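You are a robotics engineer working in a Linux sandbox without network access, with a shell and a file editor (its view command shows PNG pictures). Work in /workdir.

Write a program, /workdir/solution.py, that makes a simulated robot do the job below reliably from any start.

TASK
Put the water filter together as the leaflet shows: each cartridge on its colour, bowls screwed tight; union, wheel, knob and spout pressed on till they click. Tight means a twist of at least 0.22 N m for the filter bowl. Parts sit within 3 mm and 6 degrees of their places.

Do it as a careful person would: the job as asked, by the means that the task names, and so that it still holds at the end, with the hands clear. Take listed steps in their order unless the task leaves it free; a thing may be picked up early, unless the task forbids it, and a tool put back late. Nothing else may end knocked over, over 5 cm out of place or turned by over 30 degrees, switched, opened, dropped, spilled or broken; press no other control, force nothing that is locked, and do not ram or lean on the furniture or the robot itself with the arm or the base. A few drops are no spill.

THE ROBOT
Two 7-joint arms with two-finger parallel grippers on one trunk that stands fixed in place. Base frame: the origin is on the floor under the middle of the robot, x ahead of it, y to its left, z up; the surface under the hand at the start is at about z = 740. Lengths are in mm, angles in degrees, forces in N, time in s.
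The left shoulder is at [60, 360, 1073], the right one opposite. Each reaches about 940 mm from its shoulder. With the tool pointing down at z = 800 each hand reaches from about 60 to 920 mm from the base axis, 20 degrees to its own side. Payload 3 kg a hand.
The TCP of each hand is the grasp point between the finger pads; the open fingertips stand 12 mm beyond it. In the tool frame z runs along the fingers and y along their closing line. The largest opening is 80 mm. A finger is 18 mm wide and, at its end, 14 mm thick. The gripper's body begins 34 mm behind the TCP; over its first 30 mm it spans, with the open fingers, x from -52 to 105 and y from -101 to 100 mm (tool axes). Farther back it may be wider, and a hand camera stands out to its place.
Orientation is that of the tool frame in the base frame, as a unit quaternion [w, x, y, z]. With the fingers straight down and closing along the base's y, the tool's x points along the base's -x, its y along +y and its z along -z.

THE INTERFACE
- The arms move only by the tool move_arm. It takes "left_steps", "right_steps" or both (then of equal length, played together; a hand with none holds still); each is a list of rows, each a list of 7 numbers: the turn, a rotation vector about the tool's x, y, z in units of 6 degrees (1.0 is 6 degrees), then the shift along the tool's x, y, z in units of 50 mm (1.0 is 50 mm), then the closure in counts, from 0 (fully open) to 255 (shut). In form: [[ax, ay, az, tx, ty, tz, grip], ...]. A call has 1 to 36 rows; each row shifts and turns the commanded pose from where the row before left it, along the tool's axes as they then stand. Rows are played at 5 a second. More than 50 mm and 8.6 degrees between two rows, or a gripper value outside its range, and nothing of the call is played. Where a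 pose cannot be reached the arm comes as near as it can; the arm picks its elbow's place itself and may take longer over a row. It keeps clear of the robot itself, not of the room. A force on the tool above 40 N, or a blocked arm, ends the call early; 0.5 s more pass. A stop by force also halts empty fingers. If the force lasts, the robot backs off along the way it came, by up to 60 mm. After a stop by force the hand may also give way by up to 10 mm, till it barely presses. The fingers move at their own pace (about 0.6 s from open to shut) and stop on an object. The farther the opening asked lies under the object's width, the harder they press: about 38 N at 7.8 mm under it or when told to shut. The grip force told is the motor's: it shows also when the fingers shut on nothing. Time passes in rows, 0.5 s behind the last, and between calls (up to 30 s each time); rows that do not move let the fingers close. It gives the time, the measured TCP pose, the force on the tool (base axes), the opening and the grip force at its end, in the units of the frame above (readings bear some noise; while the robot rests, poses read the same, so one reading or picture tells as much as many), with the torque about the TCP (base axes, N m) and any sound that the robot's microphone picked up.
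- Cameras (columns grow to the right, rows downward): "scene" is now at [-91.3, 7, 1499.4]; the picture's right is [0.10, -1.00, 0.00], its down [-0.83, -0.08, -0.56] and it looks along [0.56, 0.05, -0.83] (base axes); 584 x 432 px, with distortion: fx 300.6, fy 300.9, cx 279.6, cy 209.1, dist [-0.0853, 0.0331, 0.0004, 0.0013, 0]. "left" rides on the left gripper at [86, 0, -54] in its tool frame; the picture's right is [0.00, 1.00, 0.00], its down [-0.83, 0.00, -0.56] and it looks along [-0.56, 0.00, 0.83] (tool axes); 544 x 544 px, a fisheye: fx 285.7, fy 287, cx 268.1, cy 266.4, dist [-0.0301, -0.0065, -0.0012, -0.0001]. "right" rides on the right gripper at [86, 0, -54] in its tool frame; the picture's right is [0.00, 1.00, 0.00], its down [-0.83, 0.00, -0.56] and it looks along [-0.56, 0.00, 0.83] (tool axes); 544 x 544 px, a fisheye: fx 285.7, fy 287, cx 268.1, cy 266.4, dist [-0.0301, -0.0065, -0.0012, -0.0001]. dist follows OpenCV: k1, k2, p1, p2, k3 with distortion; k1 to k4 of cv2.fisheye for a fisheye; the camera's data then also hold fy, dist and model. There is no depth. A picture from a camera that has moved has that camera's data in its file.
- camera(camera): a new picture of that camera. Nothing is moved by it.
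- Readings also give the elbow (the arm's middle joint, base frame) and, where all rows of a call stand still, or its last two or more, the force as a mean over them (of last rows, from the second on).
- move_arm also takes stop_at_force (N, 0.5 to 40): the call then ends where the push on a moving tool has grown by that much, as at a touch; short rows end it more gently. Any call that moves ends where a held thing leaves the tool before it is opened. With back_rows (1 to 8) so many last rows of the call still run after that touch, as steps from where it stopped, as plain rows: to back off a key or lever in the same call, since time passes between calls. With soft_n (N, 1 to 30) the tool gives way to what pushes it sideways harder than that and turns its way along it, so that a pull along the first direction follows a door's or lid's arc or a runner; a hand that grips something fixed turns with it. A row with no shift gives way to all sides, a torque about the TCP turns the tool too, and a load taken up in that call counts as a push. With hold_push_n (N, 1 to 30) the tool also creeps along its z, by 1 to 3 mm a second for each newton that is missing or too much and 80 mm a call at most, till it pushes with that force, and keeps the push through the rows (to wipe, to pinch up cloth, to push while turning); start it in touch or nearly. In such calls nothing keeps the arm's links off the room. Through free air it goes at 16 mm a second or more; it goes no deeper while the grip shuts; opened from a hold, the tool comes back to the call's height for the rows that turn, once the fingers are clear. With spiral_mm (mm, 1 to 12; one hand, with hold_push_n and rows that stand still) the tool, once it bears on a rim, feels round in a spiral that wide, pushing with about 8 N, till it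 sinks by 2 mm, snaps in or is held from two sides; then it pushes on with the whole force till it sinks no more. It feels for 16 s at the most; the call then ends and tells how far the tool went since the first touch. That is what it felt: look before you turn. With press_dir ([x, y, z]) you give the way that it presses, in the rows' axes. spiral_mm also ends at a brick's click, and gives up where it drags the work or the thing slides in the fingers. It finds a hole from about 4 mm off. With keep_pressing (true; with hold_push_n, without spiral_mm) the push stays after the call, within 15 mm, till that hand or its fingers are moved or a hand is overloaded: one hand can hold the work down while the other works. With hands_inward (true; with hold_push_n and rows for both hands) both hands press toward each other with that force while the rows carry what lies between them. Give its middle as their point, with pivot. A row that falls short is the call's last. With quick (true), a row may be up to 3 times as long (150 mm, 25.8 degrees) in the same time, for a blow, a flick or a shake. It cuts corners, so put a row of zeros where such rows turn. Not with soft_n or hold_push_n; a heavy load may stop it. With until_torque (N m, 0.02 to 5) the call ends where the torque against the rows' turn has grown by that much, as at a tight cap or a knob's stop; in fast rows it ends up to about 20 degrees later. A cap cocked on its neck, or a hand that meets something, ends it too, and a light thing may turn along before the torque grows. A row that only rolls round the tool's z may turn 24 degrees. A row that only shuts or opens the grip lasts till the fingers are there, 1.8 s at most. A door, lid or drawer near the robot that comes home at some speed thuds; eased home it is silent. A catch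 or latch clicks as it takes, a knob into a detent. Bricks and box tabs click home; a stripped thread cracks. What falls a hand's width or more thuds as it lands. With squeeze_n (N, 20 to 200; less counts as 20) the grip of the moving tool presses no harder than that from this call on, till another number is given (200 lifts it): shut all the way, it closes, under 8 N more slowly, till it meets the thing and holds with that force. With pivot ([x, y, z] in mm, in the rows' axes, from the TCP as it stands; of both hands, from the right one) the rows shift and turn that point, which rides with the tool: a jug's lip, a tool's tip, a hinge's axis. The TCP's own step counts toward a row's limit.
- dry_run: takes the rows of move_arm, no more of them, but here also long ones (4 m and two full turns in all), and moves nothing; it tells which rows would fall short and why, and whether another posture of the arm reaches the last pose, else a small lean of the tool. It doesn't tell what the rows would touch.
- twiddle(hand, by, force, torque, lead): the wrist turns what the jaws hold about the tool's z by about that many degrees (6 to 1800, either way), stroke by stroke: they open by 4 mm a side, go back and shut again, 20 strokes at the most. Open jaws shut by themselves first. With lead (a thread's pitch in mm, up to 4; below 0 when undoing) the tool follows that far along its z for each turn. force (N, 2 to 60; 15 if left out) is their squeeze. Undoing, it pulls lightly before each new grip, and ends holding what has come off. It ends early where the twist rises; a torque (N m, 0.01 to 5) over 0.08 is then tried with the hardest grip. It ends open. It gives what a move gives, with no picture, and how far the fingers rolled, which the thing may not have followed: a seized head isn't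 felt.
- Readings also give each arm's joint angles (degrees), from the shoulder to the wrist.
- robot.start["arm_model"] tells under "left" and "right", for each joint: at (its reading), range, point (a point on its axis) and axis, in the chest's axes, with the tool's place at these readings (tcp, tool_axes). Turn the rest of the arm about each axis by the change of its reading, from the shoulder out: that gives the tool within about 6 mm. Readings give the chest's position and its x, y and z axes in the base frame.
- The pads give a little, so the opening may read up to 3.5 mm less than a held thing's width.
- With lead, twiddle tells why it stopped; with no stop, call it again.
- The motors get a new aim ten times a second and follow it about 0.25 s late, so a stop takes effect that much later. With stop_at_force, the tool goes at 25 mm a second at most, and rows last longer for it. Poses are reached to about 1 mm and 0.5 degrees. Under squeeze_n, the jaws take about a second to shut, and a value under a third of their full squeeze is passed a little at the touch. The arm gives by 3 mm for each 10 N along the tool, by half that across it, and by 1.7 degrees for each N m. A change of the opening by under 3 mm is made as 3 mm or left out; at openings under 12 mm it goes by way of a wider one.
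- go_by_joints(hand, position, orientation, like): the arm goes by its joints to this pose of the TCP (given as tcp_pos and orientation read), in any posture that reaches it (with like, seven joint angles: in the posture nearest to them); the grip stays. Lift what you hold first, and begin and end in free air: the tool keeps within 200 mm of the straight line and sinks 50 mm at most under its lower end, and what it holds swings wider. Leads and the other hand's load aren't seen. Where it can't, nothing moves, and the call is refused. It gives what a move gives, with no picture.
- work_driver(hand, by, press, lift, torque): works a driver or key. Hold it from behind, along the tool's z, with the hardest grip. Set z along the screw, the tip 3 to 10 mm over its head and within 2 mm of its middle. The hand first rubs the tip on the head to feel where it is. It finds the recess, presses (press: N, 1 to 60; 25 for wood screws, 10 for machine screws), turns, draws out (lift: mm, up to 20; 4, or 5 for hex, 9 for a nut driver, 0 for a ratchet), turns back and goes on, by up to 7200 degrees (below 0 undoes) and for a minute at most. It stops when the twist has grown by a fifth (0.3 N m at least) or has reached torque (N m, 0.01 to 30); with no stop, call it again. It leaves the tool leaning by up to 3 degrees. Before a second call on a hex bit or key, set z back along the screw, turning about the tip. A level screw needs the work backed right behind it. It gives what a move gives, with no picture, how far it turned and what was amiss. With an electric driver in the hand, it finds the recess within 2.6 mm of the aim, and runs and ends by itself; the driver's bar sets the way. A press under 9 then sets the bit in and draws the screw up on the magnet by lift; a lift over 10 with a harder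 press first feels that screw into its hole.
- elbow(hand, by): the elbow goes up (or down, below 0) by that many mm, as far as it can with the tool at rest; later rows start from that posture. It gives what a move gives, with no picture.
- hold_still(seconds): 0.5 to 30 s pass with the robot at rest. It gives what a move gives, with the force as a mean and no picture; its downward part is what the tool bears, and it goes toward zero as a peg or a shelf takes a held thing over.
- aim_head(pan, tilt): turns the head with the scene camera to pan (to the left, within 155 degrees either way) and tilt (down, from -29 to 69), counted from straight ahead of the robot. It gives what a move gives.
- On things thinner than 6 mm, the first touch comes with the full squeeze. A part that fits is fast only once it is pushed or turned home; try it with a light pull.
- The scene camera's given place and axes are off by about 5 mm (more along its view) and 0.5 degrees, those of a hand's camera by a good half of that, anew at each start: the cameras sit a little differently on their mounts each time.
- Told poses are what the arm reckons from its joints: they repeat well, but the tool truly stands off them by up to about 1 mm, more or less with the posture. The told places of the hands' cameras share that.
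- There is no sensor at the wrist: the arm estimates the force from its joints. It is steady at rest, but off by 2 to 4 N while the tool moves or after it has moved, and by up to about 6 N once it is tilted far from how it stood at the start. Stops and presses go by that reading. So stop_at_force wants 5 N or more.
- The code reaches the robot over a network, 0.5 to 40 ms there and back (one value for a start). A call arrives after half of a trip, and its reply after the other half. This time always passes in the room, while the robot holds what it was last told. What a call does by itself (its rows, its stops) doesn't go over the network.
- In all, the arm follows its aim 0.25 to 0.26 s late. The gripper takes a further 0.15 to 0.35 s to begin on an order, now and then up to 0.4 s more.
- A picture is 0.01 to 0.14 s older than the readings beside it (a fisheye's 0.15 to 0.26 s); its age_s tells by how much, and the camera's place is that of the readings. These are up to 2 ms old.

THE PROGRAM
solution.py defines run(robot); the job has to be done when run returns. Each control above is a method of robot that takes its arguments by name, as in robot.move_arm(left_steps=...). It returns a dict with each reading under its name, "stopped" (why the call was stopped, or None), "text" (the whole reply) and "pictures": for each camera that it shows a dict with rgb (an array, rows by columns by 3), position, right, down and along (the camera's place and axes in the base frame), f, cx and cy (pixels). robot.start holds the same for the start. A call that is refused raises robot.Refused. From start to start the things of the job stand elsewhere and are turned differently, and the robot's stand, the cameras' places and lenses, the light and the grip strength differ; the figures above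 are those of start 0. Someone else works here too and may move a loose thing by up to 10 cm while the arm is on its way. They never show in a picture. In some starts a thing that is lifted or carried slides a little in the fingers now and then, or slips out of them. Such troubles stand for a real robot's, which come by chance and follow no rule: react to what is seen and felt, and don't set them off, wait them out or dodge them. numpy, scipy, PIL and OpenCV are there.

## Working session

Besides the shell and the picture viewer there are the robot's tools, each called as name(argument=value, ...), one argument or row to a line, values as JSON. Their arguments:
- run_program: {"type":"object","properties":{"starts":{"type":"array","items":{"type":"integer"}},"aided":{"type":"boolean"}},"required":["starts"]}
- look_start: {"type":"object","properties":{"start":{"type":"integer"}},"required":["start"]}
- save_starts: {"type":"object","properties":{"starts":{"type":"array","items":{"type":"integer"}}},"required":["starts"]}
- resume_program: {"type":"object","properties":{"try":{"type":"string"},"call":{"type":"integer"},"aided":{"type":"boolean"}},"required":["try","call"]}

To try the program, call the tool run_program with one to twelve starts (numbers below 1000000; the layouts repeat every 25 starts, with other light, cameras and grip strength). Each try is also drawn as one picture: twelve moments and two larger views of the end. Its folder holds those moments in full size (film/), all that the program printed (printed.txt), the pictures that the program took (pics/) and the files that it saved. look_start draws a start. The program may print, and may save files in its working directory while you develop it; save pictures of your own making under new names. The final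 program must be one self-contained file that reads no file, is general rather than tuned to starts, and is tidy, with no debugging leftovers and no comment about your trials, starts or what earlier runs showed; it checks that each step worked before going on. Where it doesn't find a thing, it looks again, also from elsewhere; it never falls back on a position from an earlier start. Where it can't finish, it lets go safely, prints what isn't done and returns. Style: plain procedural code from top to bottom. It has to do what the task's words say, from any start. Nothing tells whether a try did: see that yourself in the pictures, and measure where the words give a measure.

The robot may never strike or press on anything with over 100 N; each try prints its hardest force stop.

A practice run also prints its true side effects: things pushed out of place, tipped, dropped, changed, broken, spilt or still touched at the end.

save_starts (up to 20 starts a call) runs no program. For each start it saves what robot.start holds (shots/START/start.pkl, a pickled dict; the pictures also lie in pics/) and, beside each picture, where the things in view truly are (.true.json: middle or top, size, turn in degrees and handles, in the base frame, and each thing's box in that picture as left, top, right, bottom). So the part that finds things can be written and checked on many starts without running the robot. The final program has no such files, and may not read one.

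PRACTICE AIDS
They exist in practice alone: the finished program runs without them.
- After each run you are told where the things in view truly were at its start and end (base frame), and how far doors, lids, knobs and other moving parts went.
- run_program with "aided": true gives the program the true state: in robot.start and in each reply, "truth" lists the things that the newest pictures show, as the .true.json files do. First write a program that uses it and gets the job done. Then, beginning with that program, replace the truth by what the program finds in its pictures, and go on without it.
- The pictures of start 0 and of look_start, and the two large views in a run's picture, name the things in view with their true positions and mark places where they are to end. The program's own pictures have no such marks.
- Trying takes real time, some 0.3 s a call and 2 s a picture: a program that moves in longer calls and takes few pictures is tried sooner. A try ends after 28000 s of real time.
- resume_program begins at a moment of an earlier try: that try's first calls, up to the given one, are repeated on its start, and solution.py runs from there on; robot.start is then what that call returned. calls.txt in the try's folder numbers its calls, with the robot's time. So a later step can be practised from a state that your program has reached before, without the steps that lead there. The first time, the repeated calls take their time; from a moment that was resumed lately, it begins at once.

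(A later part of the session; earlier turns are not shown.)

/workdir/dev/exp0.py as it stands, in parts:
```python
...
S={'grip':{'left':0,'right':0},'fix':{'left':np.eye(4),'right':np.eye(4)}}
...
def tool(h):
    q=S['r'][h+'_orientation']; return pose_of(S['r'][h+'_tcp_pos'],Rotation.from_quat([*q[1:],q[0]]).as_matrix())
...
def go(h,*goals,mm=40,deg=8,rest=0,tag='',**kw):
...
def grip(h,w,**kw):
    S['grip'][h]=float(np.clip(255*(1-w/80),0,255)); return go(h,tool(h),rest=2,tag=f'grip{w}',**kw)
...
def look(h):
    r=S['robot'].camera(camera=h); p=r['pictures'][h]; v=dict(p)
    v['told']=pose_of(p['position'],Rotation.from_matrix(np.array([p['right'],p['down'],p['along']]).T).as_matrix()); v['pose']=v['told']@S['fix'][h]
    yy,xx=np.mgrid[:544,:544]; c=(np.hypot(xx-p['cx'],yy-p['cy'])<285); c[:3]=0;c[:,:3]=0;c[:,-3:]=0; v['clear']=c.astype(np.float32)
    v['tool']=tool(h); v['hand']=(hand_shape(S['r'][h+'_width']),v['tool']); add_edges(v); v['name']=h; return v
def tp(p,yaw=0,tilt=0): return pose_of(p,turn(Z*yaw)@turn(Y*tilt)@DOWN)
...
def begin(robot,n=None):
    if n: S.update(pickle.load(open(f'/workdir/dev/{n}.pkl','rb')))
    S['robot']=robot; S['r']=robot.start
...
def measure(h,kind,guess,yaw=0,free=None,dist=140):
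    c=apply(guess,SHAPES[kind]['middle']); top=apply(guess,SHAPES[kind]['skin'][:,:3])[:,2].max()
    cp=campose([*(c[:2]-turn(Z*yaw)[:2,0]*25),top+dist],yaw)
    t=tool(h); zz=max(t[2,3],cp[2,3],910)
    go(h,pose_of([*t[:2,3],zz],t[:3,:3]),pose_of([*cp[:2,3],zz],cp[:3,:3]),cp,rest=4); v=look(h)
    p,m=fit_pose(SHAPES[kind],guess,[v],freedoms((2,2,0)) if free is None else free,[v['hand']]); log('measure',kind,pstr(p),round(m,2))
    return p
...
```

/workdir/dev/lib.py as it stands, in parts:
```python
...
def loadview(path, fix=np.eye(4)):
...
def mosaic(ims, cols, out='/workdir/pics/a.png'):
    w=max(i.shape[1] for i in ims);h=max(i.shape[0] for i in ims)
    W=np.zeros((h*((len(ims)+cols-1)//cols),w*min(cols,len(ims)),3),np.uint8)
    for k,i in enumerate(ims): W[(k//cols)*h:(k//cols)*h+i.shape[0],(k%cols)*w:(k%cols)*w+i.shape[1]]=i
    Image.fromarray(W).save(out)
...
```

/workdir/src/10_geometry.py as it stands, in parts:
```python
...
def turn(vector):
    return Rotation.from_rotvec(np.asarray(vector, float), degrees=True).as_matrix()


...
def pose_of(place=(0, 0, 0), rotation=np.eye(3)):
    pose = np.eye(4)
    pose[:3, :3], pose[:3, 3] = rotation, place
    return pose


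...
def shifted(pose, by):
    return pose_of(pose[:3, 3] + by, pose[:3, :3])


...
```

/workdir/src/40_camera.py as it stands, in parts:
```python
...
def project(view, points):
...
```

View /workdir/start0/pics/000_scene.png

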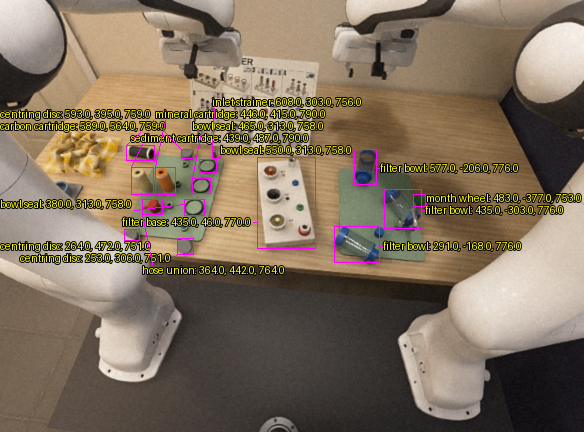

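```bash
cd /workdir; ls runs/009_start1 runs/009_start1/pics | head -80; ls runs/006_start25/pics | head -80; cat runs/009_start1/log.txt | cut -c1-200 | head -40; head -30 all_true.txt
```

```text
runs/009_start1:
calls.txt
film
film.png
log.txt
pics
printed.txt
solution.py

runs/009_start1/pics:
025_left.json
025_left.png
027_left.json
027_left.png
034_left.json
034_left.png
039_left.json
039_left.png
042_left.json
042_left.png
046_left.json
046_left.png
049_left.json
049_left.png
052_left.json
052_left.png
059_left.json
059_left.png
063_left.json
063_left.png
067_left.json
067_left.png
070_left.json
070_left.png
073_left.json
073_left.png
076_left.json
076_left.png
083_left.json
083_left.png
088_left.json
088_left.png
091_left.json
091_left.png
094_left.json
094_left.png
098_left.json
098_left.png
000_left.json
000_left.png
000_right.json
000_right.png
000_scene.json
000_scene.png
003_right.json
003_right.png
005_right.json
005_right.png
007_right.json
007_right.png
010_right.json
010_right.png
030_right.json
030_right.png
034_right.json
034_right.png
037_right.json
037_right.png
041_right.json
041_right.png
044_right.json
044_right.png
047_right.json
047_right.png
051_right.json
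051_right.png
056_right.json
056_right.png
059_right.json
059_right.png
063_right.json
063_right.png
073_right.json
073_right.png
079_right.json
079_right.png
085_right.json
085_right.png
091_right.json
091_right.png
097_right.json
097_right.png
102_right.json
102_right.png
108_right.json
108_right.png
114_right.json
114_right.png
121_right.json
121_right.png
128_left.json
128_left.png
131_left.json
131_left.png
135_left.json
135_left.png
138_left.json
138_left.png
143_left.json
143_left.png
147_left.json
147_left.png
152_left.json
152_left.png
157_left.json
157_left.png
161_left.json
161_left.png
166_left.json
166_left.png
170_left.json
170_left.png
175_left.json
175_left.png
179_left.json
179_left.png
184_left.json
184_left.png
measure seal [418.78 285.75 755.6 ] z=[0. 0. 1.] yaw=0.00 0.45
grip66 left at [478.5 286.4 846.3] err [0.  0.1 0. ] F [-0.3, 1.0, 1.8] T [-0.17, -0.19, -0.01] w 66.0 0.0 t 33.9 None {}
down left at [418.8 286.3 766.2] err [0.8 0.6 0.6] F [-0.5, 1.3, 1.6] T [-0.07, -0.05, 0.08] w 66.0 0.0 t 36.0 None {}
grip54 left at [418.8 286.3 766. ] err [ 0.   0.  -0.2] F [-0.3, 1.1, 1.6] T [-0.07, -0.06, 0.07] w 57.1 21.2 t 37.5 None {}
lift left at [418.4 286.4 768.7] err [-0.4  0.1  0.7] F [-1.1, 1.2, 0.2] T [-0.02, -0.1, 0.04] w 54.4 3.8 t 40.6 stopped in row 2 (left hand): the held thing left the tool; the commanded pose is now t
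lift left at [418.3 286.4 770.3] err [-0.1  0.  -0.4] F [-0.9, 0.9, 0.0] T [0.03, -0.11, 0.01] w 54.0 5.5 t 41.5 stopped in row 2 (left hand): the held thing left the tool; the commanded pose is now t
lift left at [418.4 286.4 772.8] err [ 0.1  0.  -0.4] F [-0.2, 1.5, 0.3] T [0.02, -0.09, -0.06] w 52.2 1.8 t 43.9 stopped in row 3 (left hand): the held thing left the tool; the commanded pose is now 
lift left at [418.5 286.5 782.6] err [ 0.1 -0.1 -0.2] F [-0.4, 1.0, 0.4] T [-0.06, -0.14, 0.03] w 53.5 0.1 t 46.9 None {}
lift left at [418.  286.7 822.3] err [-0.4  0.2 -0.3] F [-1.0, 0.9, -0.8] T [0.03, -0.21, -0.03] w 53.5 0.0 t 48.7 None {}
measure seal [504.08 285.96 755.6 ] z=[0. 0. 1.] yaw=0.00 0.59
grip66 left at [563.3 289.4 847.4] err [-0.1  0.   0. ] F [-1.1, 1.4, 1.4] T [-0.04, -0.14, 0.08] w 65.5 0.0 t 54.4 None {}
down left at [503.9 285.3 768.1] err [ 0.6 -0.7  0.5] F [-0.2, 0.9, 2.0] T [-0.06, -0.04, 0.06] w 65.5 0.1 t 56.5 None {}
grip52 left at [503.9 285.2 768.2] err [ 0.  -0.1  0.1] F [-0.3, 0.9, 2.0] T [-0.07, -0.04, 0.07] w 56.9 35.6 t 58.0 None {}
lift left at [504.1 286.  770.4] err [0.2 0.8 0.2] F [-0.4, 1.1, 1.3] T [-0.08, -0.07, -0.01] w 51.1 1.7 t 59.9 stopped in row 2 (left hand): the held thing left the tool; the commanded pose is now th
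lift left at [503.8 286.1 772.6] err [-0.3  0.1  0.2] F [-1.4, 0.0, 0.5] T [0.02, -0.27, 0.01] w 51.9 0.8 t 60.8 None {}
lift left at [504.  286.  775.7] err [-0.1 -0.1  0.1] F [-1.3, -0.1, 0.5] T [0.02, -0.26, -0.11] w 51.8 0.0 t 62.9 None {}
lift left at [503.8 286.4 785.3] err [-0.2  0.3 -0.3] F [-1.5, 0.5, -1.5] T [-0.01, -0.25, -0.01] w 51.8 0.1 t 65.3 None {}
lift left at [504.1 286.3 824.9] err [ 0.2 -0.1 -0.3] F [-1.3, 0.9, 0.4] T [-0.05, -0.18, -0.07] w 51.8 0.1 t 67.2 None {}
measure seal [588.97 290.18 755.6 ] z=[0. 0. 1.] yaw=0.00 0.49
grip66 left at [647.9 290.9 846.2] err [0. 0. 0.] F [-1.4, 0.8, 0.9] T [-0.04, -0.21, 0.01] w 65.8 0.1 t 72.7 None {}
down left at [588.3 291.2 762.6] err [0.1 1.  0. ] F [-1.0, 1.0, 2.1] T [-0.1, -0.18, -0.09] w 65.8 0.0 t 74.7 None {}
grip54.5 left at [588.4 290.3 762.7] err [ 0.1 -0.9  0.1] F [-0.8, 0.6, 1.6] T [-0.04, -0.12, -0.06] w 57.1 17.2 t 76.4 None {}
lift left at [588.4 290.4 764.6] err [ 0.   0.1 -0.1] F [-0.7, 0.3, 0.8] T [-0.04, -0.13, 0.04] w 56.9 13.5 t 79.5 None {}
lift left at [588.1 290.4 765.9] err [-0.3  0.  -0.7] F [-2.0, 1.2, -1.0] T [0.09, -0.18, 0.02] w 54.6 35.9 t 80.8 stopped in row 2 (left hand): the held thing left the tool; the commanded pose is now
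lift left at [588.7 290.4 769.6] err [0.3 0.  0.4] F [-1.5, 1.4, 0.7] T [-0.12, -0.21, 0.01] w 54.1 0.2 t 83.6 stopped in row 3 (left hand): the held thing left the tool; the commanded pose is now the
lift left at [588.8 290.6 773.3] err [ 0.   0.2 -6.4] F [-1.9, 0.8, 0.5] T [-0.07, -0.22, -0.02] w 52.9 1.0 t 85.9 stopped in row 3 (left hand): the held thing left the tool; the commanded pose is now
lift left at [588.3 290.  813.1] err [-0.7 -0.4 -0.3] F [-0.6, 1.6, -0.4] T [-0.05, -0.23, 0.04] w 52.9 0.1 t 87.8 None {}
== start 0 [607.8, 273.7, 1055.2] [657.4, -154.3, 1057.6] [5.5, 56.0]
   bowl seal [380.0, 313.0, 758.0] [58.0, 58.0, 5.0] yaw -90.0 tilt 0 [756.0, 761.0] 
   bowl seal [465.0, 313.0, 758.0] [58.0, 58.0, 5.0] yaw -90.0 tilt 0 [756.0, 761.0] 
   bowl seal [550.0, 313.0, 758.0] [58.0, 58.0, 5.0] yaw -90.0 tilt 0 [756.0, 761.0] 
   carbon cartridge [589.0, 564.0, 759.0] [37.0, 37.0, 85.0] yaw -6.0 tilt 90 [738.0, 779.0] 
   centring disc [253.0, 306.0, 751.0] [42.0, 42.0, 22.0] yaw 121.0 tilt 37 [725.0, 778.0] 
   centring disc [264.0, 472.0, 751.0] [42.0, 42.0, 22.0] yaw 90.0 tilt 0 [740.0, 762.0] 
   centring disc [593.0, 395.0, 759.0] [42.0, 42.0, 22.0] yaw 167.0 tilt 0 [748.0, 770.0] 
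   filter base [435.0, 46.0, 770.0] [300.0, 140.0, 60.0] yaw 13.0 tilt 0 [740.0, 800.0] 
   filter bowl [291.0, -168.0, 776.0] [57.0, 57.0, 115.0] yaw -32.0 tilt 90 [743.0, 810.0] 
   filter bowl [435.0, -303.0, 776.0] [57.0, 57.0, 115.0] yaw 120.0 tilt 90 [746.0, 807.0] 
   filter bowl [577.0, -206.0, 776.0] [57.0, 57.0, 115.0] yaw -103.0 tilt 90 [742.0, 809.0] 
   hose union [364.0, 442.0, 764.0] [51.0, 34.0, 32.0] yaw -62.0 tilt 0 [748.0, 780.0] 
   inlet strainer [608.0, 303.0, 756.0] [14.0, 14.0, 33.0] yaw 114.0 tilt 0 [740.0, 773.0] 
   mineral cartridge [446.0, 415.0, 790.0] [37.0, 37.0, 85.0] yaw 8.0 tilt 0 [748.0, 833.0] 
   month wheel [483.0, -377.0, 753.0] [32.0, 32.0, 17.0] yaw 153.0 tilt 19 [738.0, 768.0] 
   sediment cartridge [439.0, 487.0, 790.0] [37.0, 37.0, 85.0] yaw 30.0 tilt 0 [748.0, 833.0] 
== start 1 [548.8, 353.4, 993.3] [520.7, -123.1, 1018.8] [2.0, 53.0]
   bowl seal [417.0, 287.0, 758.0] [58.0, 58.0, 5.0] yaw -88.0 tilt 0 [756.0, 761.0] 
   bowl seal [502.0, 289.0, 758.0] [58.0, 58.0, 5.0] yaw -88.0 tilt 0 [756.0, 761.0] 
   bowl seal [587.0, 291.0, 758.0] [58.0, 58.0, 5.0] yaw -88.0 tilt 0 [756.0, 761.0] 
   carbon cartridge [624.0, 464.0, 790.0] [37.0, 37.0, 85.0] yaw -88.0 tilt 0 [748.0, 833.0] 
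   centring disc [326.0, 362.0, 759.0] [42.0, 42.0, 22.0] yaw 43.0 tilt 0 [748.0, 770.0] 
   centring disc [415.0, 365.0, 760.0] [42.0, 42.0, 22.0] yaw -88.0 tilt 0 [749.0, 771.0] 
   centring disc [561.0, 360.0, 759.0] [42.0, 42.0, 22.0] yaw 86.0 tilt 3 [747.0, 772.0] 
   filter base [470.0, 67.0, 770.0] [300.0, 140.0, 60.0] yaw 9.0 tilt 0 [740.0, 800.0] 
   filter bowl [353.0, -234.0, 776.0] [57.0, 57.0, 115.0] yaw 35.0 tilt 90 [742.0, 809.0] 
   filter bowl [488.0, -389.0, 776.0] [57.0, 57.0, 115.0] yaw -147.0 tilt 90 [742.0, 809.0] 
   filter bowl [596.0, -289.0, 777.0] [57.0, 57.0, 115.0] yaw 74.0 tilt 90 [736.0, 817.0] 
   hose union [341.0, 455.0, 764.0] [51.0, 34.0, 32.0] yaw 109.0 tilt 0 [748.0, 780.0] 
```

```bash
cd /workdir; cat dev/sheet.py; ls runs/007_start1/pics runs/008_start1/pics | grep png | tr '\n' ' '; python3 - <<'E'
import json,glob
for f in sorted(glob.glob('/workdir/runs/006_start25/pics/*left.json')):
    p=json.load(open(f)); print(f[-13:],p['position'],p['along'])
E
```

```text
import sys
from PIL import Image, ImageDraw
# usage: sheet.py out cols scale crop(l,t,r,b|-) files...
out,cols,sc,crop=sys.argv[1],int(sys.argv[2]),float(sys.argv[3]),sys.argv[4]
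ims=[]
for f in sys.argv[5:]:
    im=Image.open(f).convert('RGB')
    if crop!='-': im=im.crop(tuple(int(x) for x in crop.split(',')))
    im=im.resize((int(im.width*sc),int(im.height*sc)),Image.LANCZOS)
    ImageDraw.Draw(im).text((3,3),f.split('/')[-1],fill=(255,255,0))
    ims.append(im)
w=max(i.width for i in ims);h=max(i.height for i in ims)
W=Image.new('RGB',(w*min(cols,len(ims)),h*((len(ims)+cols-1)//cols)))
for i,im in enumerate(ims): W.paste(im,((i%cols)*w,(i//cols)*h))
W.save(out)
000_left.png 000_right.png 000_scene.png 005_right.png 007_right.png 010_right.png 012_right.png 016_left.png 018_left.png 021_left.png 023_left.png 026_left.png 033_left.png 036_left.png 039_left.png 043_left.png 046_left.png 053_left.png 055_left.png 059_left.png 062_left.png 065_left.png 072_left.png 074_left.png 078_left.png 081_left.png 024_left.png 027_left.png 034_left.png 036_left.png 039_left.png 041_left.png 044_left.png 047_left.png 067_left.png 070_left.png 072_left.png 074_left.png 078_left.png 081_left.png 101_left.png 104_left.png 106_left.png 108_left.png 112_left.png 114_left.png 123_left.png 132_left.png 134_left.png 143_left.png 152_left.png 154_left.png 162_left.png 172_left.png 174_left.png 182_left.png 190_left.png 192_left.png 200_left.png 208_left.png 210_left.png 218_left.png 225_left.png 000_left.json [460.8, 273.6, 1125.3] [0.5622, 0.001, -0.827]
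128_left.json [336.6, 47.0, 989.1] [0.6473, -0.005, -0.7622]
131_left.json [359.5, 108.0, 989.7] [0.4965, -0.4112, -0.7644]
135_left.json [417.0, 140.8, 989.0] [0.1167, -0.6347, -0.7639]
138_left.json [482.6, 129.5, 989.4] [-0.3259, -0.5573, -0.7637]
143_left.json [438.2, 312.8, 906.2] [0.3431, -0.0041, -0.9392]
147_left.json [333.6, 391.9, 890.3] [0.3568, -0.6114, -0.7062]
152_left.json [321.9, 456.3, 928.1] [0.3967, -0.1527, -0.9052]
157_left.json [362.4, 532.2, 921.9] [0.0049, -0.6406, -0.7679]
161_left.json [336.0, 429.5, 956.6] [0.7048, -0.0076, -0.7093]
166_left.json [384.7, 323.7, 946.0] [0.3848, 0.666, -0.6392]
170_left.json [514.1, 302.9, 887.3] [0.707, 0.005, -0.7072]
175_left.json [561.3, 382.3, 887.7] [0.3552, -0.6138, -0.705]
179_left.json [479.0, 352.9, 879.4] [0.7708, 0.2808, -0.5718]
184_left.json [553.1, 427.4, 901.1] [0.389, -0.3206, -0.8636]
188_left.json [494.6, 509.8, 890.2] [0.6687, 0.379, -0.6397]
193_left.json [569.4, 455.4, 889.0] [0.1297, 0.7621, -0.6342]
197_left.json [559.2, 563.3, 927.6] [0.3509, -0.0011, -0.9364]
```

View /workdir/runs/009_start1/pics/052_left.png

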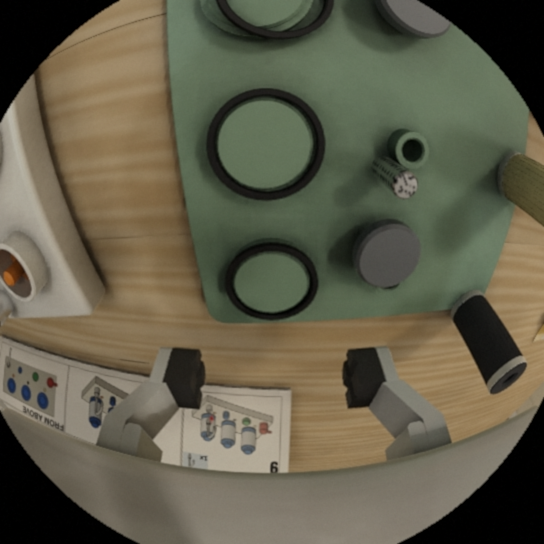

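```bash
cd /workdir; python3 - <<'E'
import sys; sys.path.insert(0,'dev')
from lib import *
ims=[]
def crop(path,P,r,size=330):
    v=loadview(path); c=project(v,np.array(P,float)); d=np.linalg.norm(v['pose'][:3,3]-P); rr=r*v['f']/d
    M=np.array([[size/2/rr,0,-(c[0]-rr)*size/2/rr],[0,size/2/rr,-(c[1]-rr)*size/2/rr]])
    im=cv2.warpAffine(v['rgb'],M,(size,size),flags=cv2.INTER_CUBIC)
    im=(255*(im/255.)**0.7).astype(np.uint8)
    cv2.putText(im,path[-18:],(2,10),0,.35,(255,255,0),1); return im
ims.append(crop('runs/006_start25/pics/147_left.png',[380,313,756],45))
ims.append(crop('runs/006_start25/pics/170_left.png',[550,313,756],45))
ims.append(crop('runs/006_start25/pics/175_left.png',[465,313,756],45))
ims.append(crop('runs/009_start1/pics/049_left.png',[417,287,756],50))
ims.append(crop('runs/009_start1/pics/076_left.png',[502,287,756],50))
ims.append(crop('runs/009_start1/pics/098_left.png',[587,290,756],50))
mosaic(ims,3)
E
```

```text
(no output)
```

View /workdir/pics/a.png

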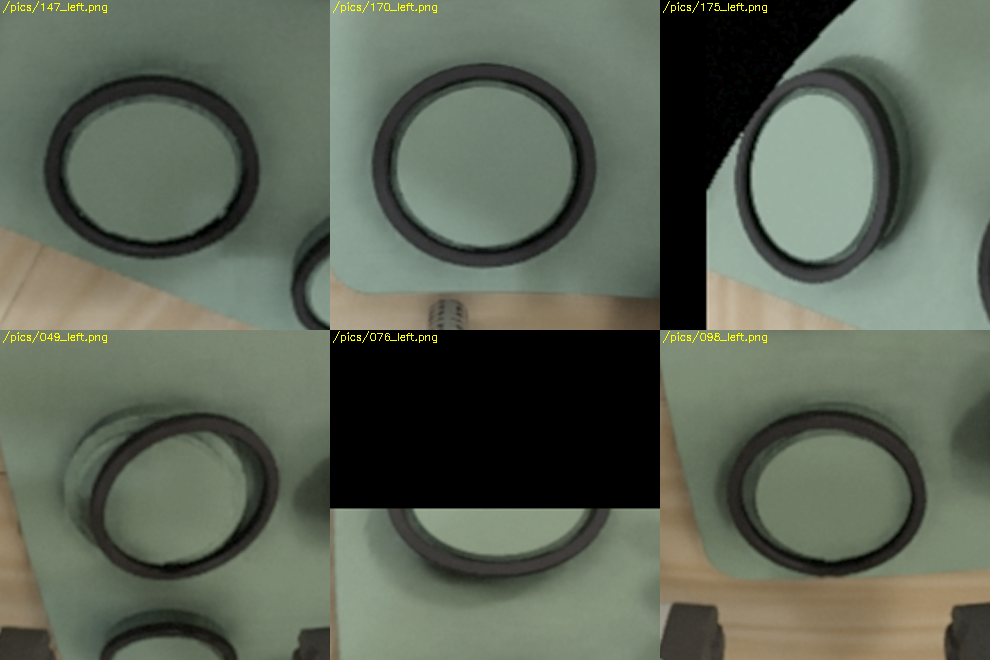

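```bash
cd /workdir; cat > solution.py <<'E'
import sys; sys.path.insert(0,'/workdir/dev')
from exp0 import *
def run(robot):
    begin(robot,'state'); S['grip']={'left':0,'right':0}
    h='left'; B=S['B']; ims=[]
    def shot():
        go(h,tool(h),rest=2); v=look(h); ims.append(cv2.resize(v['rgb'][230:430,150:390],None,fx=1.25,fy=1.25))
    for i,(y,w,roll) in enumerate((([417,287],0,0),([502,289],4,0),([587,291],0,12))):
        p=measure(h,'seal',pose_of([*y,755.6]))
        grip(h,16)
        R=turn(X*roll)@DOWN
        g=pose_of(p[:3,3]+[0,-26.5,4]-R[:,2]*12,R)
        go(h,shifted(g,Z*40),shifted(g,Z*6),rest=1,tag='above'); go(h,shifted(g,-Z*8),mm=1.5,tag='down',stop_at_force=5)
        go(h,tool(h),rest=2,tag='rest')
        shot()
        r=grip(h,w); shot()
        for k,(d,mm) in enumerate(((5,2),(40,10))):
            r=go(h,shifted(tool(h),Z*d),mm=mm,tag='lift'); shot()
        go(h,shifted(tool(h),[0,-60,0]),tag='aside'); go(h,shifted(tool(h),[0,0,-35])); grip(h,30); go(h,shifted(tool(h),[0,0,70]))
    mosaic(ims,4)
    for yaw,tilt in ((0,0),(0,-30)):
        go(h,tp([540,289,850],yaw,tilt),rest=4); look(h)
E
```

```text
(no output)
```

resume_program(
  try="runs/007_start1",
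  call=19,
  aided=true,
)

```text
start 1: the program ran to its end; ended at 99 s after 67 calls; force stops 0; side effects: none; picture: runs/010_start1/film.png
truly, at the start (base frame, mm): filter base middle [470.0, 67.0, 770.0], turned 9.0 degrees; bowl seal middle [417.0, 287.0, 758.0], turned -88.0 degrees; sediment cartridge middle [502.0, 465.0, 790.0], turned 139.0 degrees; centring disc middle [415.0, 365.0, 760.0], turned -88.0 degrees; bowl seal middle [502.0, 289.0, 758.0], turned -88.0 degrees; carbon cartridge middle [624.0, 464.0, 790.0], turned -88.0 degrees; centring disc middle [326.0, 362.0, 759.0], turned 43.0 degrees; bowl seal middle [587.0, 291.0, 758.0], turned -88.0 degrees; mineral cartridge middle [421.0, 477.0, 790.0], turned -47.0 degrees; centring disc middle [561.0, 360.0, 759.0], turned 86.0 degrees; inlet strainer middle [514.0, 354.0, 764.0], turned 76.0 degrees; filter bowl middle [353.0, -234.0, 776.0], turned 35.0 degrees; filter bowl middle [488.0, -389.0, 776.0], turned -147.0 degrees; filter bowl middle [596.0, -289.0, 777.0], turned 74.0 degrees; hose union middle [341.0, 455.0, 764.0], turned 109.0 degrees; month wheel middle [504.0, -283.0, 756.0], turned -133.0 degrees
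truly, at the end (base frame, mm): filter base middle [470.0, 67.0, 770.0], turned 9.0 degrees; bowl seal middle [422.0, 226.0, 748.0], turned -91.0 degrees; sediment cartridge middle [505.0, 462.0, 790.0], turned 139.0 degrees; centring disc middle [417.0, 362.0, 760.0], turned -89.0 degrees; bowl seal middle [505.0, 227.0, 748.0], turned -91.0 degrees; carbon cartridge middle [627.0, 461.0, 790.0], turned -87.0 degrees; centring disc middle [328.0, 360.0, 759.0], turned 43.0 degrees; bowl seal middle [590.0, 231.0, 748.0], turned -89.0 degrees; mineral cartridge middle [422.0, 524.0, 759.0], turned 2.0 degrees; centring disc middle [564.0, 358.0, 759.0], turned 86.0 degrees; inlet strainer middle [516.0, 352.0, 764.0], turned 76.0 degrees; filter bowl middle [353.0, -234.0, 776.0], turned 35.0 degrees; filter bowl middle [488.0, -389.0, 776.0], turned -147.0 degrees; filter bowl middle [596.0, -289.0, 777.0], turned 74.0 degrees; hose union middle [343.0, 454.0, 764.0], turned 109.0 degrees; month wheel middle [504.0, -283.0, 756.0], turned -133.0 degrees
```

```bash
cd /workdir; cut -c1-170 runs/010_start1/log.txt
```

```text
measure seal [418.78 285.75 755.6 ] z=[0. 0. 1.] yaw=0.00 0.45
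grip16 left at [478.5 286.4 846.3] err [0.  0.1 0. ] F [-0.3, 1.0, 1.8] T [-0.18, -0.19, -0.02] w 15.8 0.0 t 34.3 None {}
above left at [418.1 259.  777.4] err [-0.7 -0.2 -0.2] F [-1.6, 0.4, 1.1] T [0.01, -0.23, -0.01] w 15.8 0.0 t 35.6 None {}
down left at [419.1 259.  771.3] err [ 0.3 -0.2  7.7] F [-0.9, 0.6, 1.0] T [0.02, -0.17, 0.02] w 15.8 0.0 t 37.5 stopped in row 7 (left hand): the force on the tool chang
rest left at [419.2 259.  771.3] err [0.1 0.  0. ] F [-0.9, 0.6, 1.0] T [0.02, -0.16, 0.02] w 15.8 0.0 t 38.6 None {}
grip0 left at [419.  259.1 771.3] err [-0.2  0.1  0. ] F [-1.5, 1.6, 1.0] T [-0.01, -0.13, 0.03] w 3.9 37.4 t 41.2 None {}
lift left at [419.3 259.  776.2] err [ 0.3 -0.1 -0.1] F [-0.2, 0.8, 0.5] T [0.05, -0.13, -0.08] w 3.9 37.7 t 43.5 None {}
lift left at [418.7 259.  816.5] err [-0.6 -0.1  0.5] F [-0.7, 1.0, 0.6] T [-0.06, -0.1, 0.04] w 3.9 37.5 t 46.0 None {}
aside left at [419.5 199.4 816.3] err [ 0.7  0.4 -0.1] F [-0.2, 1.9, 0.8] T [-0.19, -0.04, -0.04] w 3.8 37.2 t 48.1 None {}
grip30 left at [419.7 199.5 782. ] err [0.  0.7 0.1] F [-0.5, 0.8, 1.1] T [0.04, -0.14, -0.01] w 29.8 0.1 t 50.3 None {}
measure seal [504.11 287.69 755.6 ] z=[0. 0. 1.] yaw=0.00 0.44
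grip16 left at [563.3 289.4 845.8] err [0. 0. 0.] F [-0.8, 1.0, 1.3] T [-0.02, -0.14, 0.09] w 15.9 0.1 t 55.9 None {}
above left at [503.9 260.7 777.5] err [-0.2 -0.5 -0.1] F [-0.8, 1.2, 1.3] T [-0.11, -0.1, -0.07] w 15.9 0.1 t 57.2 None {}
down left at [504.7 261.1 771.4] err [ 0.6 -0.1  7.8] F [-1.0, 0.2, 1.7] T [0.08, -0.22, -0.09] w 15.9 0.0 t 59.2 stopped in row 7 (left hand): the force on the tool chan
rest left at [504.8 261.1 771.4] err [0.1 0.  0. ] F [-1.0, 0.0, 1.7] T [0.09, -0.22, -0.09] w 15.9 0.1 t 60.3 None {}
grip4 left at [504.8 260.7 771.5] err [ 0.  -0.4  0.1] F [-0.1, 0.0, 1.3] T [0.15, -0.11, -0.13] w 4.8 4.2 t 62.8 None {}
lift left at [505.  260.6 775.9] err [ 0.2 -0.2 -0.6] F [-1.4, 0.4, -0.3] T [-0.04, -0.34, -0.15] w 4.8 4.3 t 65.0 None {}
lift left at [504.1 261.5 816. ] err [-1.   0.9  0.1] F [-0.7, 1.1, 0.3] T [-0.06, -0.16, -0.07] w 4.8 4.2 t 67.5 None {}
aside left at [504.3 200.9 815.7] err [ 0.1 -0.6 -0.2] F [-1.1, 1.1, 1.3] T [-0.06, -0.1, 0.06] w 4.8 3.8 t 69.5 None {}
grip30 left at [504.7 200.5 780.9] err [-0.2 -0.4 -1.1] F [-1.7, 1.0, 0.6] T [-0.02, -0.28, -0.01] w 29.8 0.0 t 71.8 None {}
measure seal [589.98 289.81 755.6 ] z=[0. 0. 1.] yaw=0.00 0.47
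grip16 left at [648.7 291.6 846.5] err [0. 0. 0.] F [-0.6, 0.0, 1.3] T [0.08, -0.09, 0.1] w 15.8 0.1 t 77.4 None {}
above left at [589.6 260.  777.5] err [-0.4 -0.8  0.2] F [-1.2, 1.4, 1.6] T [-0.16, -0.11, 0.04] w 15.8 0.0 t 78.7 None {}
down left at [590.2 260.6 769.4] err [ 0.2 -0.2  6.1] F [-1.5, 1.5, 1.4] T [-0.14, -0.16, 0.14] w 15.8 0.1 t 80.8 stopped in row 8 (left hand): the force on the tool chan
rest left at [590.2 260.6 769.4] err [0. 0. 0.] F [-1.6, 1.5, 1.5] T [-0.13, -0.15, 0.15] w 15.8 0.1 t 81.9 None {}
grip0 left at [590.1 259.9 770.4] err [-0.1 -0.7  1. ] F [-0.8, 0.4, 3.6] T [-0.09, -0.16, 0.07] w 3.9 36.7 t 84.5 None {}
lift left at [589.9 260.7 774.4] err [-0.2  0.7 -1. ] F [-1.3, 1.4, 0.3] T [-0.08, -0.09, -0.04] w 3.9 37.5 t 86.8 None {}
lift left at [589.8 260.2 814.3] err [-0.2 -0.4  0. ] F [-0.5, 1.9, 0.8] T [-0.19, -0.05, 0.04] w 3.9 37.5 t 89.4 None {}
aside left at [589.2 200.7 814.2] err [-0.7  0.5 -0.1] F [-1.9, 2.0, 0.9] T [-0.24, -0.12, 0.02] w 3.8 36.8 t 91.5 None {}
grip30 left at [589.8 200.9 779.7] err [-0.2 -0.2 -0.5] F [-2.8, 0.6, 3.2] T [-0.04, -0.25, -0.09] w 29.8 0.1 t 93.7 None {}
```

View /workdir/pics/a.png

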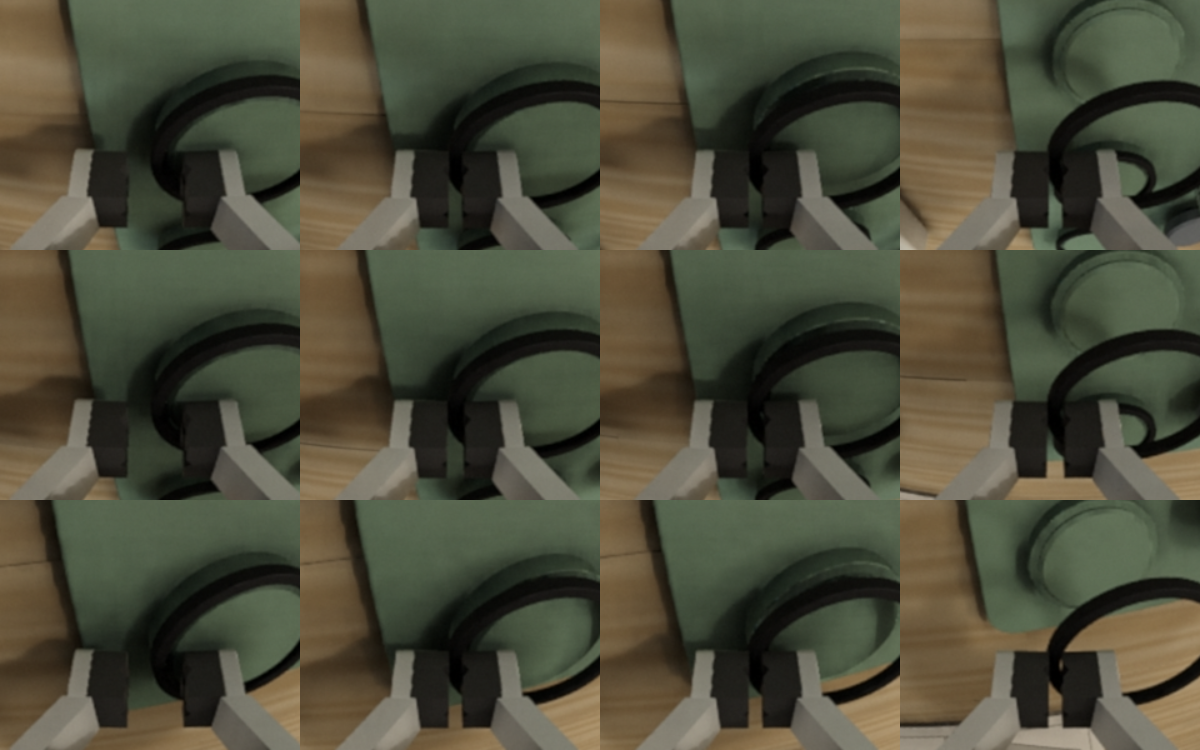

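```bash
cd /workdir; head -30 runs/010_start1/calls.txt | cut -c1-150; ls runs/010_start1/film; python3 dev/sheet.py pics/a.png 4 0.5 - runs/010_start1/film/*[0-7].png 2>&1 | tail -1
```

```text
1 1.3 s move_arm
2 3.4 s move_arm
3 7.1 s move_arm
4 7.1 s camera
5 10.5 s move_arm
6 10.5 s camera
7 13.1 s move_arm
8 13.1 s camera
9 15.3 s move_arm
10 15.3 s camera
11 18.1 s move_arm
12 21.8 s move_arm
13 21.8 s camera
14 24.4 s move_arm
15 24.4 s camera
16 27.0 s move_arm
17 27.0 s camera
18 29.2 s move_arm
19 29.2 s camera
20 32.3 s move_arm
21 32.3 s camera
22 34.3 s move_arm
23 35.6 s move_arm
24 37.5 s move_arm
25 38.6 s move_arm
26 39.7 s move_arm
27 39.7 s camera
28 41.2 s move_arm
29 42.4 s move_arm
30 42.4 s camera
00_29s.png
01_34s.png
02_40s.png
03_51s.png
04_57s.png
05_63s.png
06_69s.png
07_76s.png
08_82s.png
09_94s.png
10_99s.png
11_99s.png
FileNotFoundError: [Errno 2] No such file or directory: 'runs/010_start1/film/*[0-7].png'
```

View /workdir/runs/010_start1/film.png

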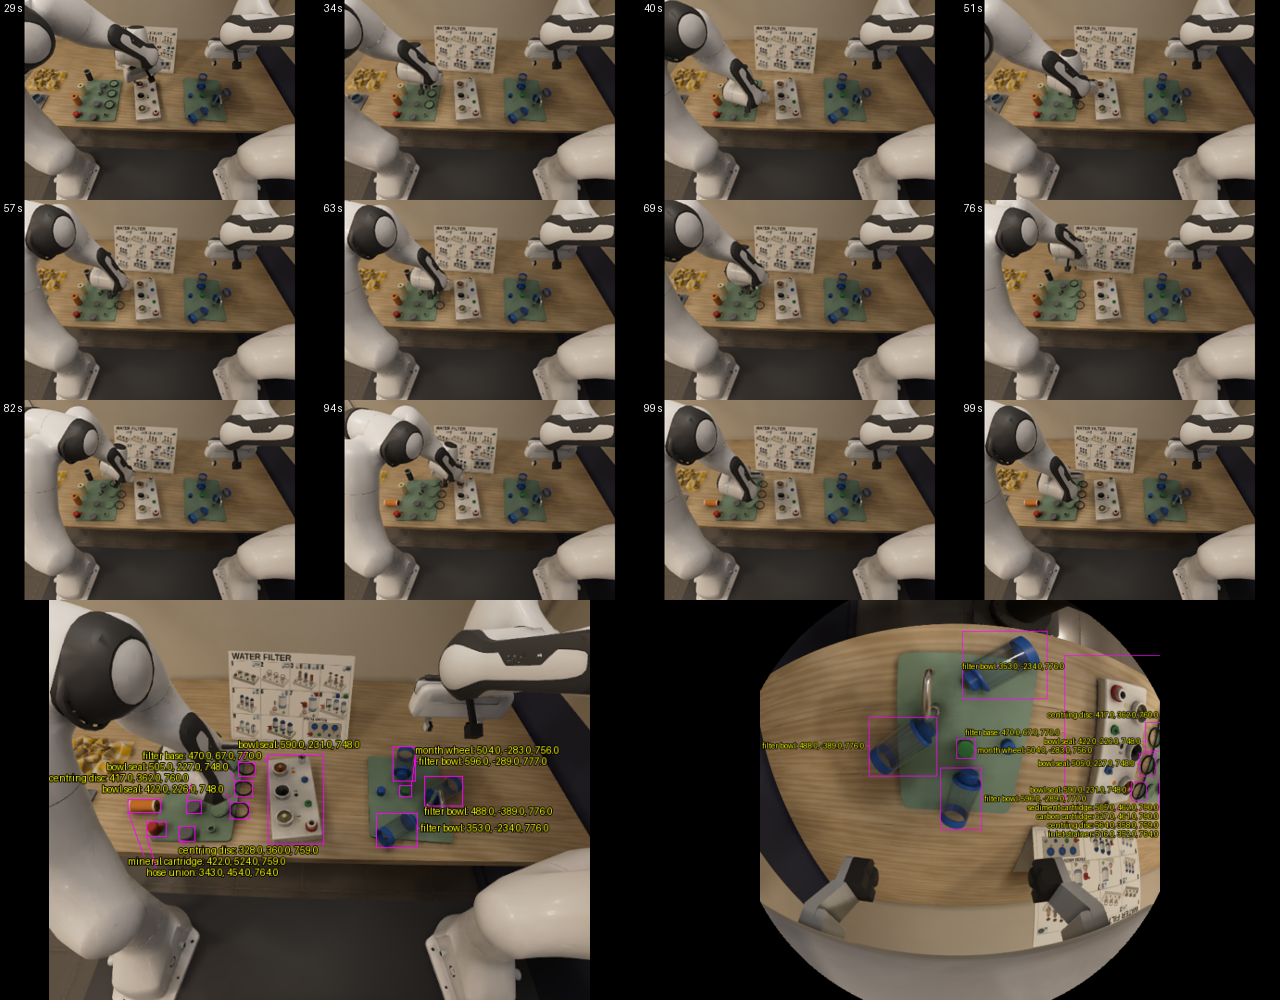

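```bash
cd /workdir; cat dev/fitgeo.py dev/t_he.py
ls runs/010_start1/pics | grep png | tr '\n' ' '
```

```text
# generic fit of shape parameters (+ per-view pose) to edges
from lib import *
def fit_params(build, P, views, poses, free_view, rounds=(3,2.5,2,1.5,1.5), prior=3.0, fixed=(), others=(), shared=np.zeros((0,6))):
    names=[k for k in P if k not in fixed]; P=dict(P); P0=dict(P)
    poses=list(poses)
    for reach in rounds:
        sh=build(P); dsh=[build({**P,k:P[k]+0.05}) for k in names]
        from scipy.spatial import cKDTree
        A=[];b=[];w=[]; nv=len(free_view)
        for i,(v,po) in enumerate(zip(views,poses)):
            pts,px,n=seen_edges(sh,po,v,others)
            if len(pts)<5: continue
            gap,cl=nearest_edges(v,px,n,reach)
            J=np.zeros((len(pts),len(names)+nv*len(views)+len(shared)))
            eye=apply(inverse(po),v['pose'][:3,3])
            for j,d in enumerate(dsh):
                q,t=outline(d,eye); q=apply(po,q); t=t@po[:3,:3].T
                dd,k=cKDTree(q).query(pts); dv=q[k]-pts; dv-=t[k]*(dv*t[k]).sum(1)[:,None]
                ok=np.linalg.norm(dv,axis=1)<0.12
                J[:,j]=np.where(ok,((project(v,pts+dv)-px)*n).sum(1)/0.05,0)
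                if False: pass
            J[:,len(names)+nv*i:len(names)+nv*(i+1)]=(pixel_motion(v,pts,apply(po,sh['middle']),free_view)*n).sum(2).T
            if len(shared): J[:,-len(shared):]=(pixel_motion(v,pts,apply(po,sh['middle']),shared)*n).sum(2).T
            A.append(J);b.append(gap);w.append(cl)
        A=np.vstack(A);b=np.concatenate(b);w=np.concatenate(w); x=np.zeros(A.shape[1])
        reg=np.r_[np.full(len(names),1/prior**2),np.ones(nv*len(views)+len(shared))]
        for _ in range(6):
            ww=w/(1+((b-A@x)/(0.4*reach))**2)**2
            H=(A.T*ww)@A+np.diag(reg); x=np.linalg.solve(H,(A.T*ww)@b)
        for j,k in enumerate(names): P[k]+=x[j]
        poses=[nudged(po,x[len(names)+nv*i:len(names)+nv*(i+1)]@free_view+(x[len(x)-len(shared):]@shared),apply(po,sh['middle'])) for i,po in enumerate(poses)]
    r=b-A@x; sd=np.sqrt(np.diag(np.linalg.inv(H)))
    print('rms',np.sqrt((ww*r*r).sum()/ww.sum()).round(3),'match',np.mean(w*(abs(r)<1)).round(2))
    print(', '.join(f'{k}={P[k]:.2f}({sd[j]:.2f})' for j,k in enumerate(names)))
    return P,poses
def handeye(V, poses, scale=True, verbose=True):
    rel=[inverse(v['pose'])@p for v,p in zip(V,poses)]
    def res(x):
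        fix=pose_of(x[:3],turn(x[3:6])); B=nudged(poses[0],x[6:12],poses[0][:3,3]); out=[]
        for v,r in zip(V,rel):
            r=r.copy(); r[:3,3]*=(1+x[12]*scale)
            d=inverse(B)@v['told']@fix@r
            out+= [*d[:3,3],*(turn_vector(d[:3,:3])*2)]
        return np.r_[out,x[12]*.01]
    s=least_squares(res,np.zeros(13),loss='soft_l1',f_scale=.5); x=s.x
    if verbose: print(res(x)[:-1].reshape(-1,6).round(2)*[1,1,1,.5,.5,.5])
    B=nudged(poses[0],x[6:12],poses[0][:3,3])
    print('fix',x[:6].round(2),'scale',(1+x[12]).round(4),'base',pstr(B))
    return pose_of(x[:3],turn(x[3:6])),B,1+x[12]
from fitgeo import *
def base_shape():
    H=35;L=[]
    for x,c in ((-92,'cream'),(0,'black'),(92,'orange')):
        L.append(lathe('white',[(24.3,H),(24.3,53.2),(20.4,53.2),(20.4,H+.1,c),(5.8,H+.1),(5.8,58),(0,58)],(x,32,0)))
        L.append(lathe('white',[(7,H+.1),(5.7,H+.1,c),(0,H+.1)],(x-8,-8,0)))
    L.append(lathe('white',[(18,H),(16.85,H,'red'),(16.85,46),(12.85,46,'white'),(12.85,56.8),(7.35,56.8),(7.35,H)],(-124,-40,0)))
    for x,c in ((-46,'green'),(46,'blue')):
        L.append(lathe('white',[(12,H),(10.85,H,c),(10.85,40.6),(3.8,40.6,'grey'),(3.8,51.5),(0,51.5)],(x,-40,0)))
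    L.append(lathe('metal',[(11.6,H),(11.6,60),(6.95,60),(6.95,H)],(124,-40,0)))
    return make_shape(L,[(np.array([-150,-70,0.]),np.array([150,70,34.9]),'white')])
def solve(V,poses):
    rel=[inverse(v['pose'])@p for v,p in zip(V,poses)]
    def res(x):
        fix=pose_of(x[:3],turn(x[3:6])); B=pose_of([x[6],x[7],740],turn(Z*x[8])); out=[]
        for v,r in zip(V,rel):
            d=inverse(B)@v['told']@fix@r
            out+= [*d[:3,3]/.2,*(turn_vector(d[:3,:3])/.08)]
        return np.r_[out,x[:3]/2.5,x[3:6]/.3]
    s=least_squares(res,np.r_[np.zeros(6),poses[0][:2,3],heading(poses[0][:3,0])]); x=s.x
    print(x.round(2)); print((res(x)[:-6].reshape(-1,6)*[.2,.2,.2,.08,.08,.08]).std(0).round(2),res(x)[:-6].reshape(-1,6).mean(0).round(2))
    return pose_of(x[:3],turn(x[3:6]))
if __name__=='__main__':
    R=sorted(glob.glob('../runs/006_start25/pics/*_right.png'))[5:15]; L=sorted(glob.glob('../runs/006_start25/pics/*_left.png'))[1:5]
    out={}
    for nm,fs in (('right',R),('left',L)):
        V=[loadview(f) for f in fs]
        p0=pose_of([435,46,740],turn(Z*13)); sh=base_shape()
        poses=[fit_pose(sh,p0,[v],freedoms((3,3,3),(.5,.5,.7)))[0] for v in V]
        poses=[refine_pose(sh,p,[v],freedoms((3,3,3),(.5,.5,.7)))[0] for v,p in zip(V,poses)]
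        out[nm]=solve(V,poses)
    pickle.dump(out,open('he25.pkl','wb'))
    def crop(f,nm,T,r):
        v=loadview(f,out[nm]); c=project(v,np.array(T,float)); s=r/np.linalg.norm(v['pose'][:3,3]-T)*286
        M=np.array([[-150/s,0,150+c[0]*150/s],[0,-150/s,150+c[1]*150/s]]); im=cv2.warpAffine(v['rgb'],M,(300,300),flags=cv2.INTER_CUBIC)
        cv2.putText(im,v['name'],(2,10),0,.35,(255,255,0),1); return im
    R=sorted(glob.glob('../runs/006_start25/pics/*_right.png'))[15:]; L=sorted(glob.glob('../runs/006_start25/pics/*_left.png'))[5:]
    ims=[crop(f,'right',T,r) for f,(T,r) in zip(R,(([348,-237,760],25),([291,-168,776],70),([291,-168,776],70),([345,-295,815],80),([345,-295,815],80),([483,-377,753],25),([577,-206,776],70),([577,-206,776],70),([577,-206,776],70)))]
    ims+=[crop(f,'left',T,r) for f,(T,r) in zip(L,(([465,313,758],38),([380,313,758],38),([364,442,764],38),([364,442,764],38),([446,430,800],70),([446,430,800],70),([608,303,756],25),([608,303,756],25),([593,395,759],30),([593,395,759],30),([589,564,759],55),([589,564,759],55),([589,564,759],55)))]
    mosaic(ims[:14]+ims[15:18]+ims[19:],5)
025_left.png 027_left.png 035_left.png 038_left.png 041_left.png 045_left.png 052_left.png 059_left.png 063_left.png 066_left.png 070_left.png 077_left.png 084_left.png 087_left.png 091_left.png 094_left.png 101_left.png 104_left.png 
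```

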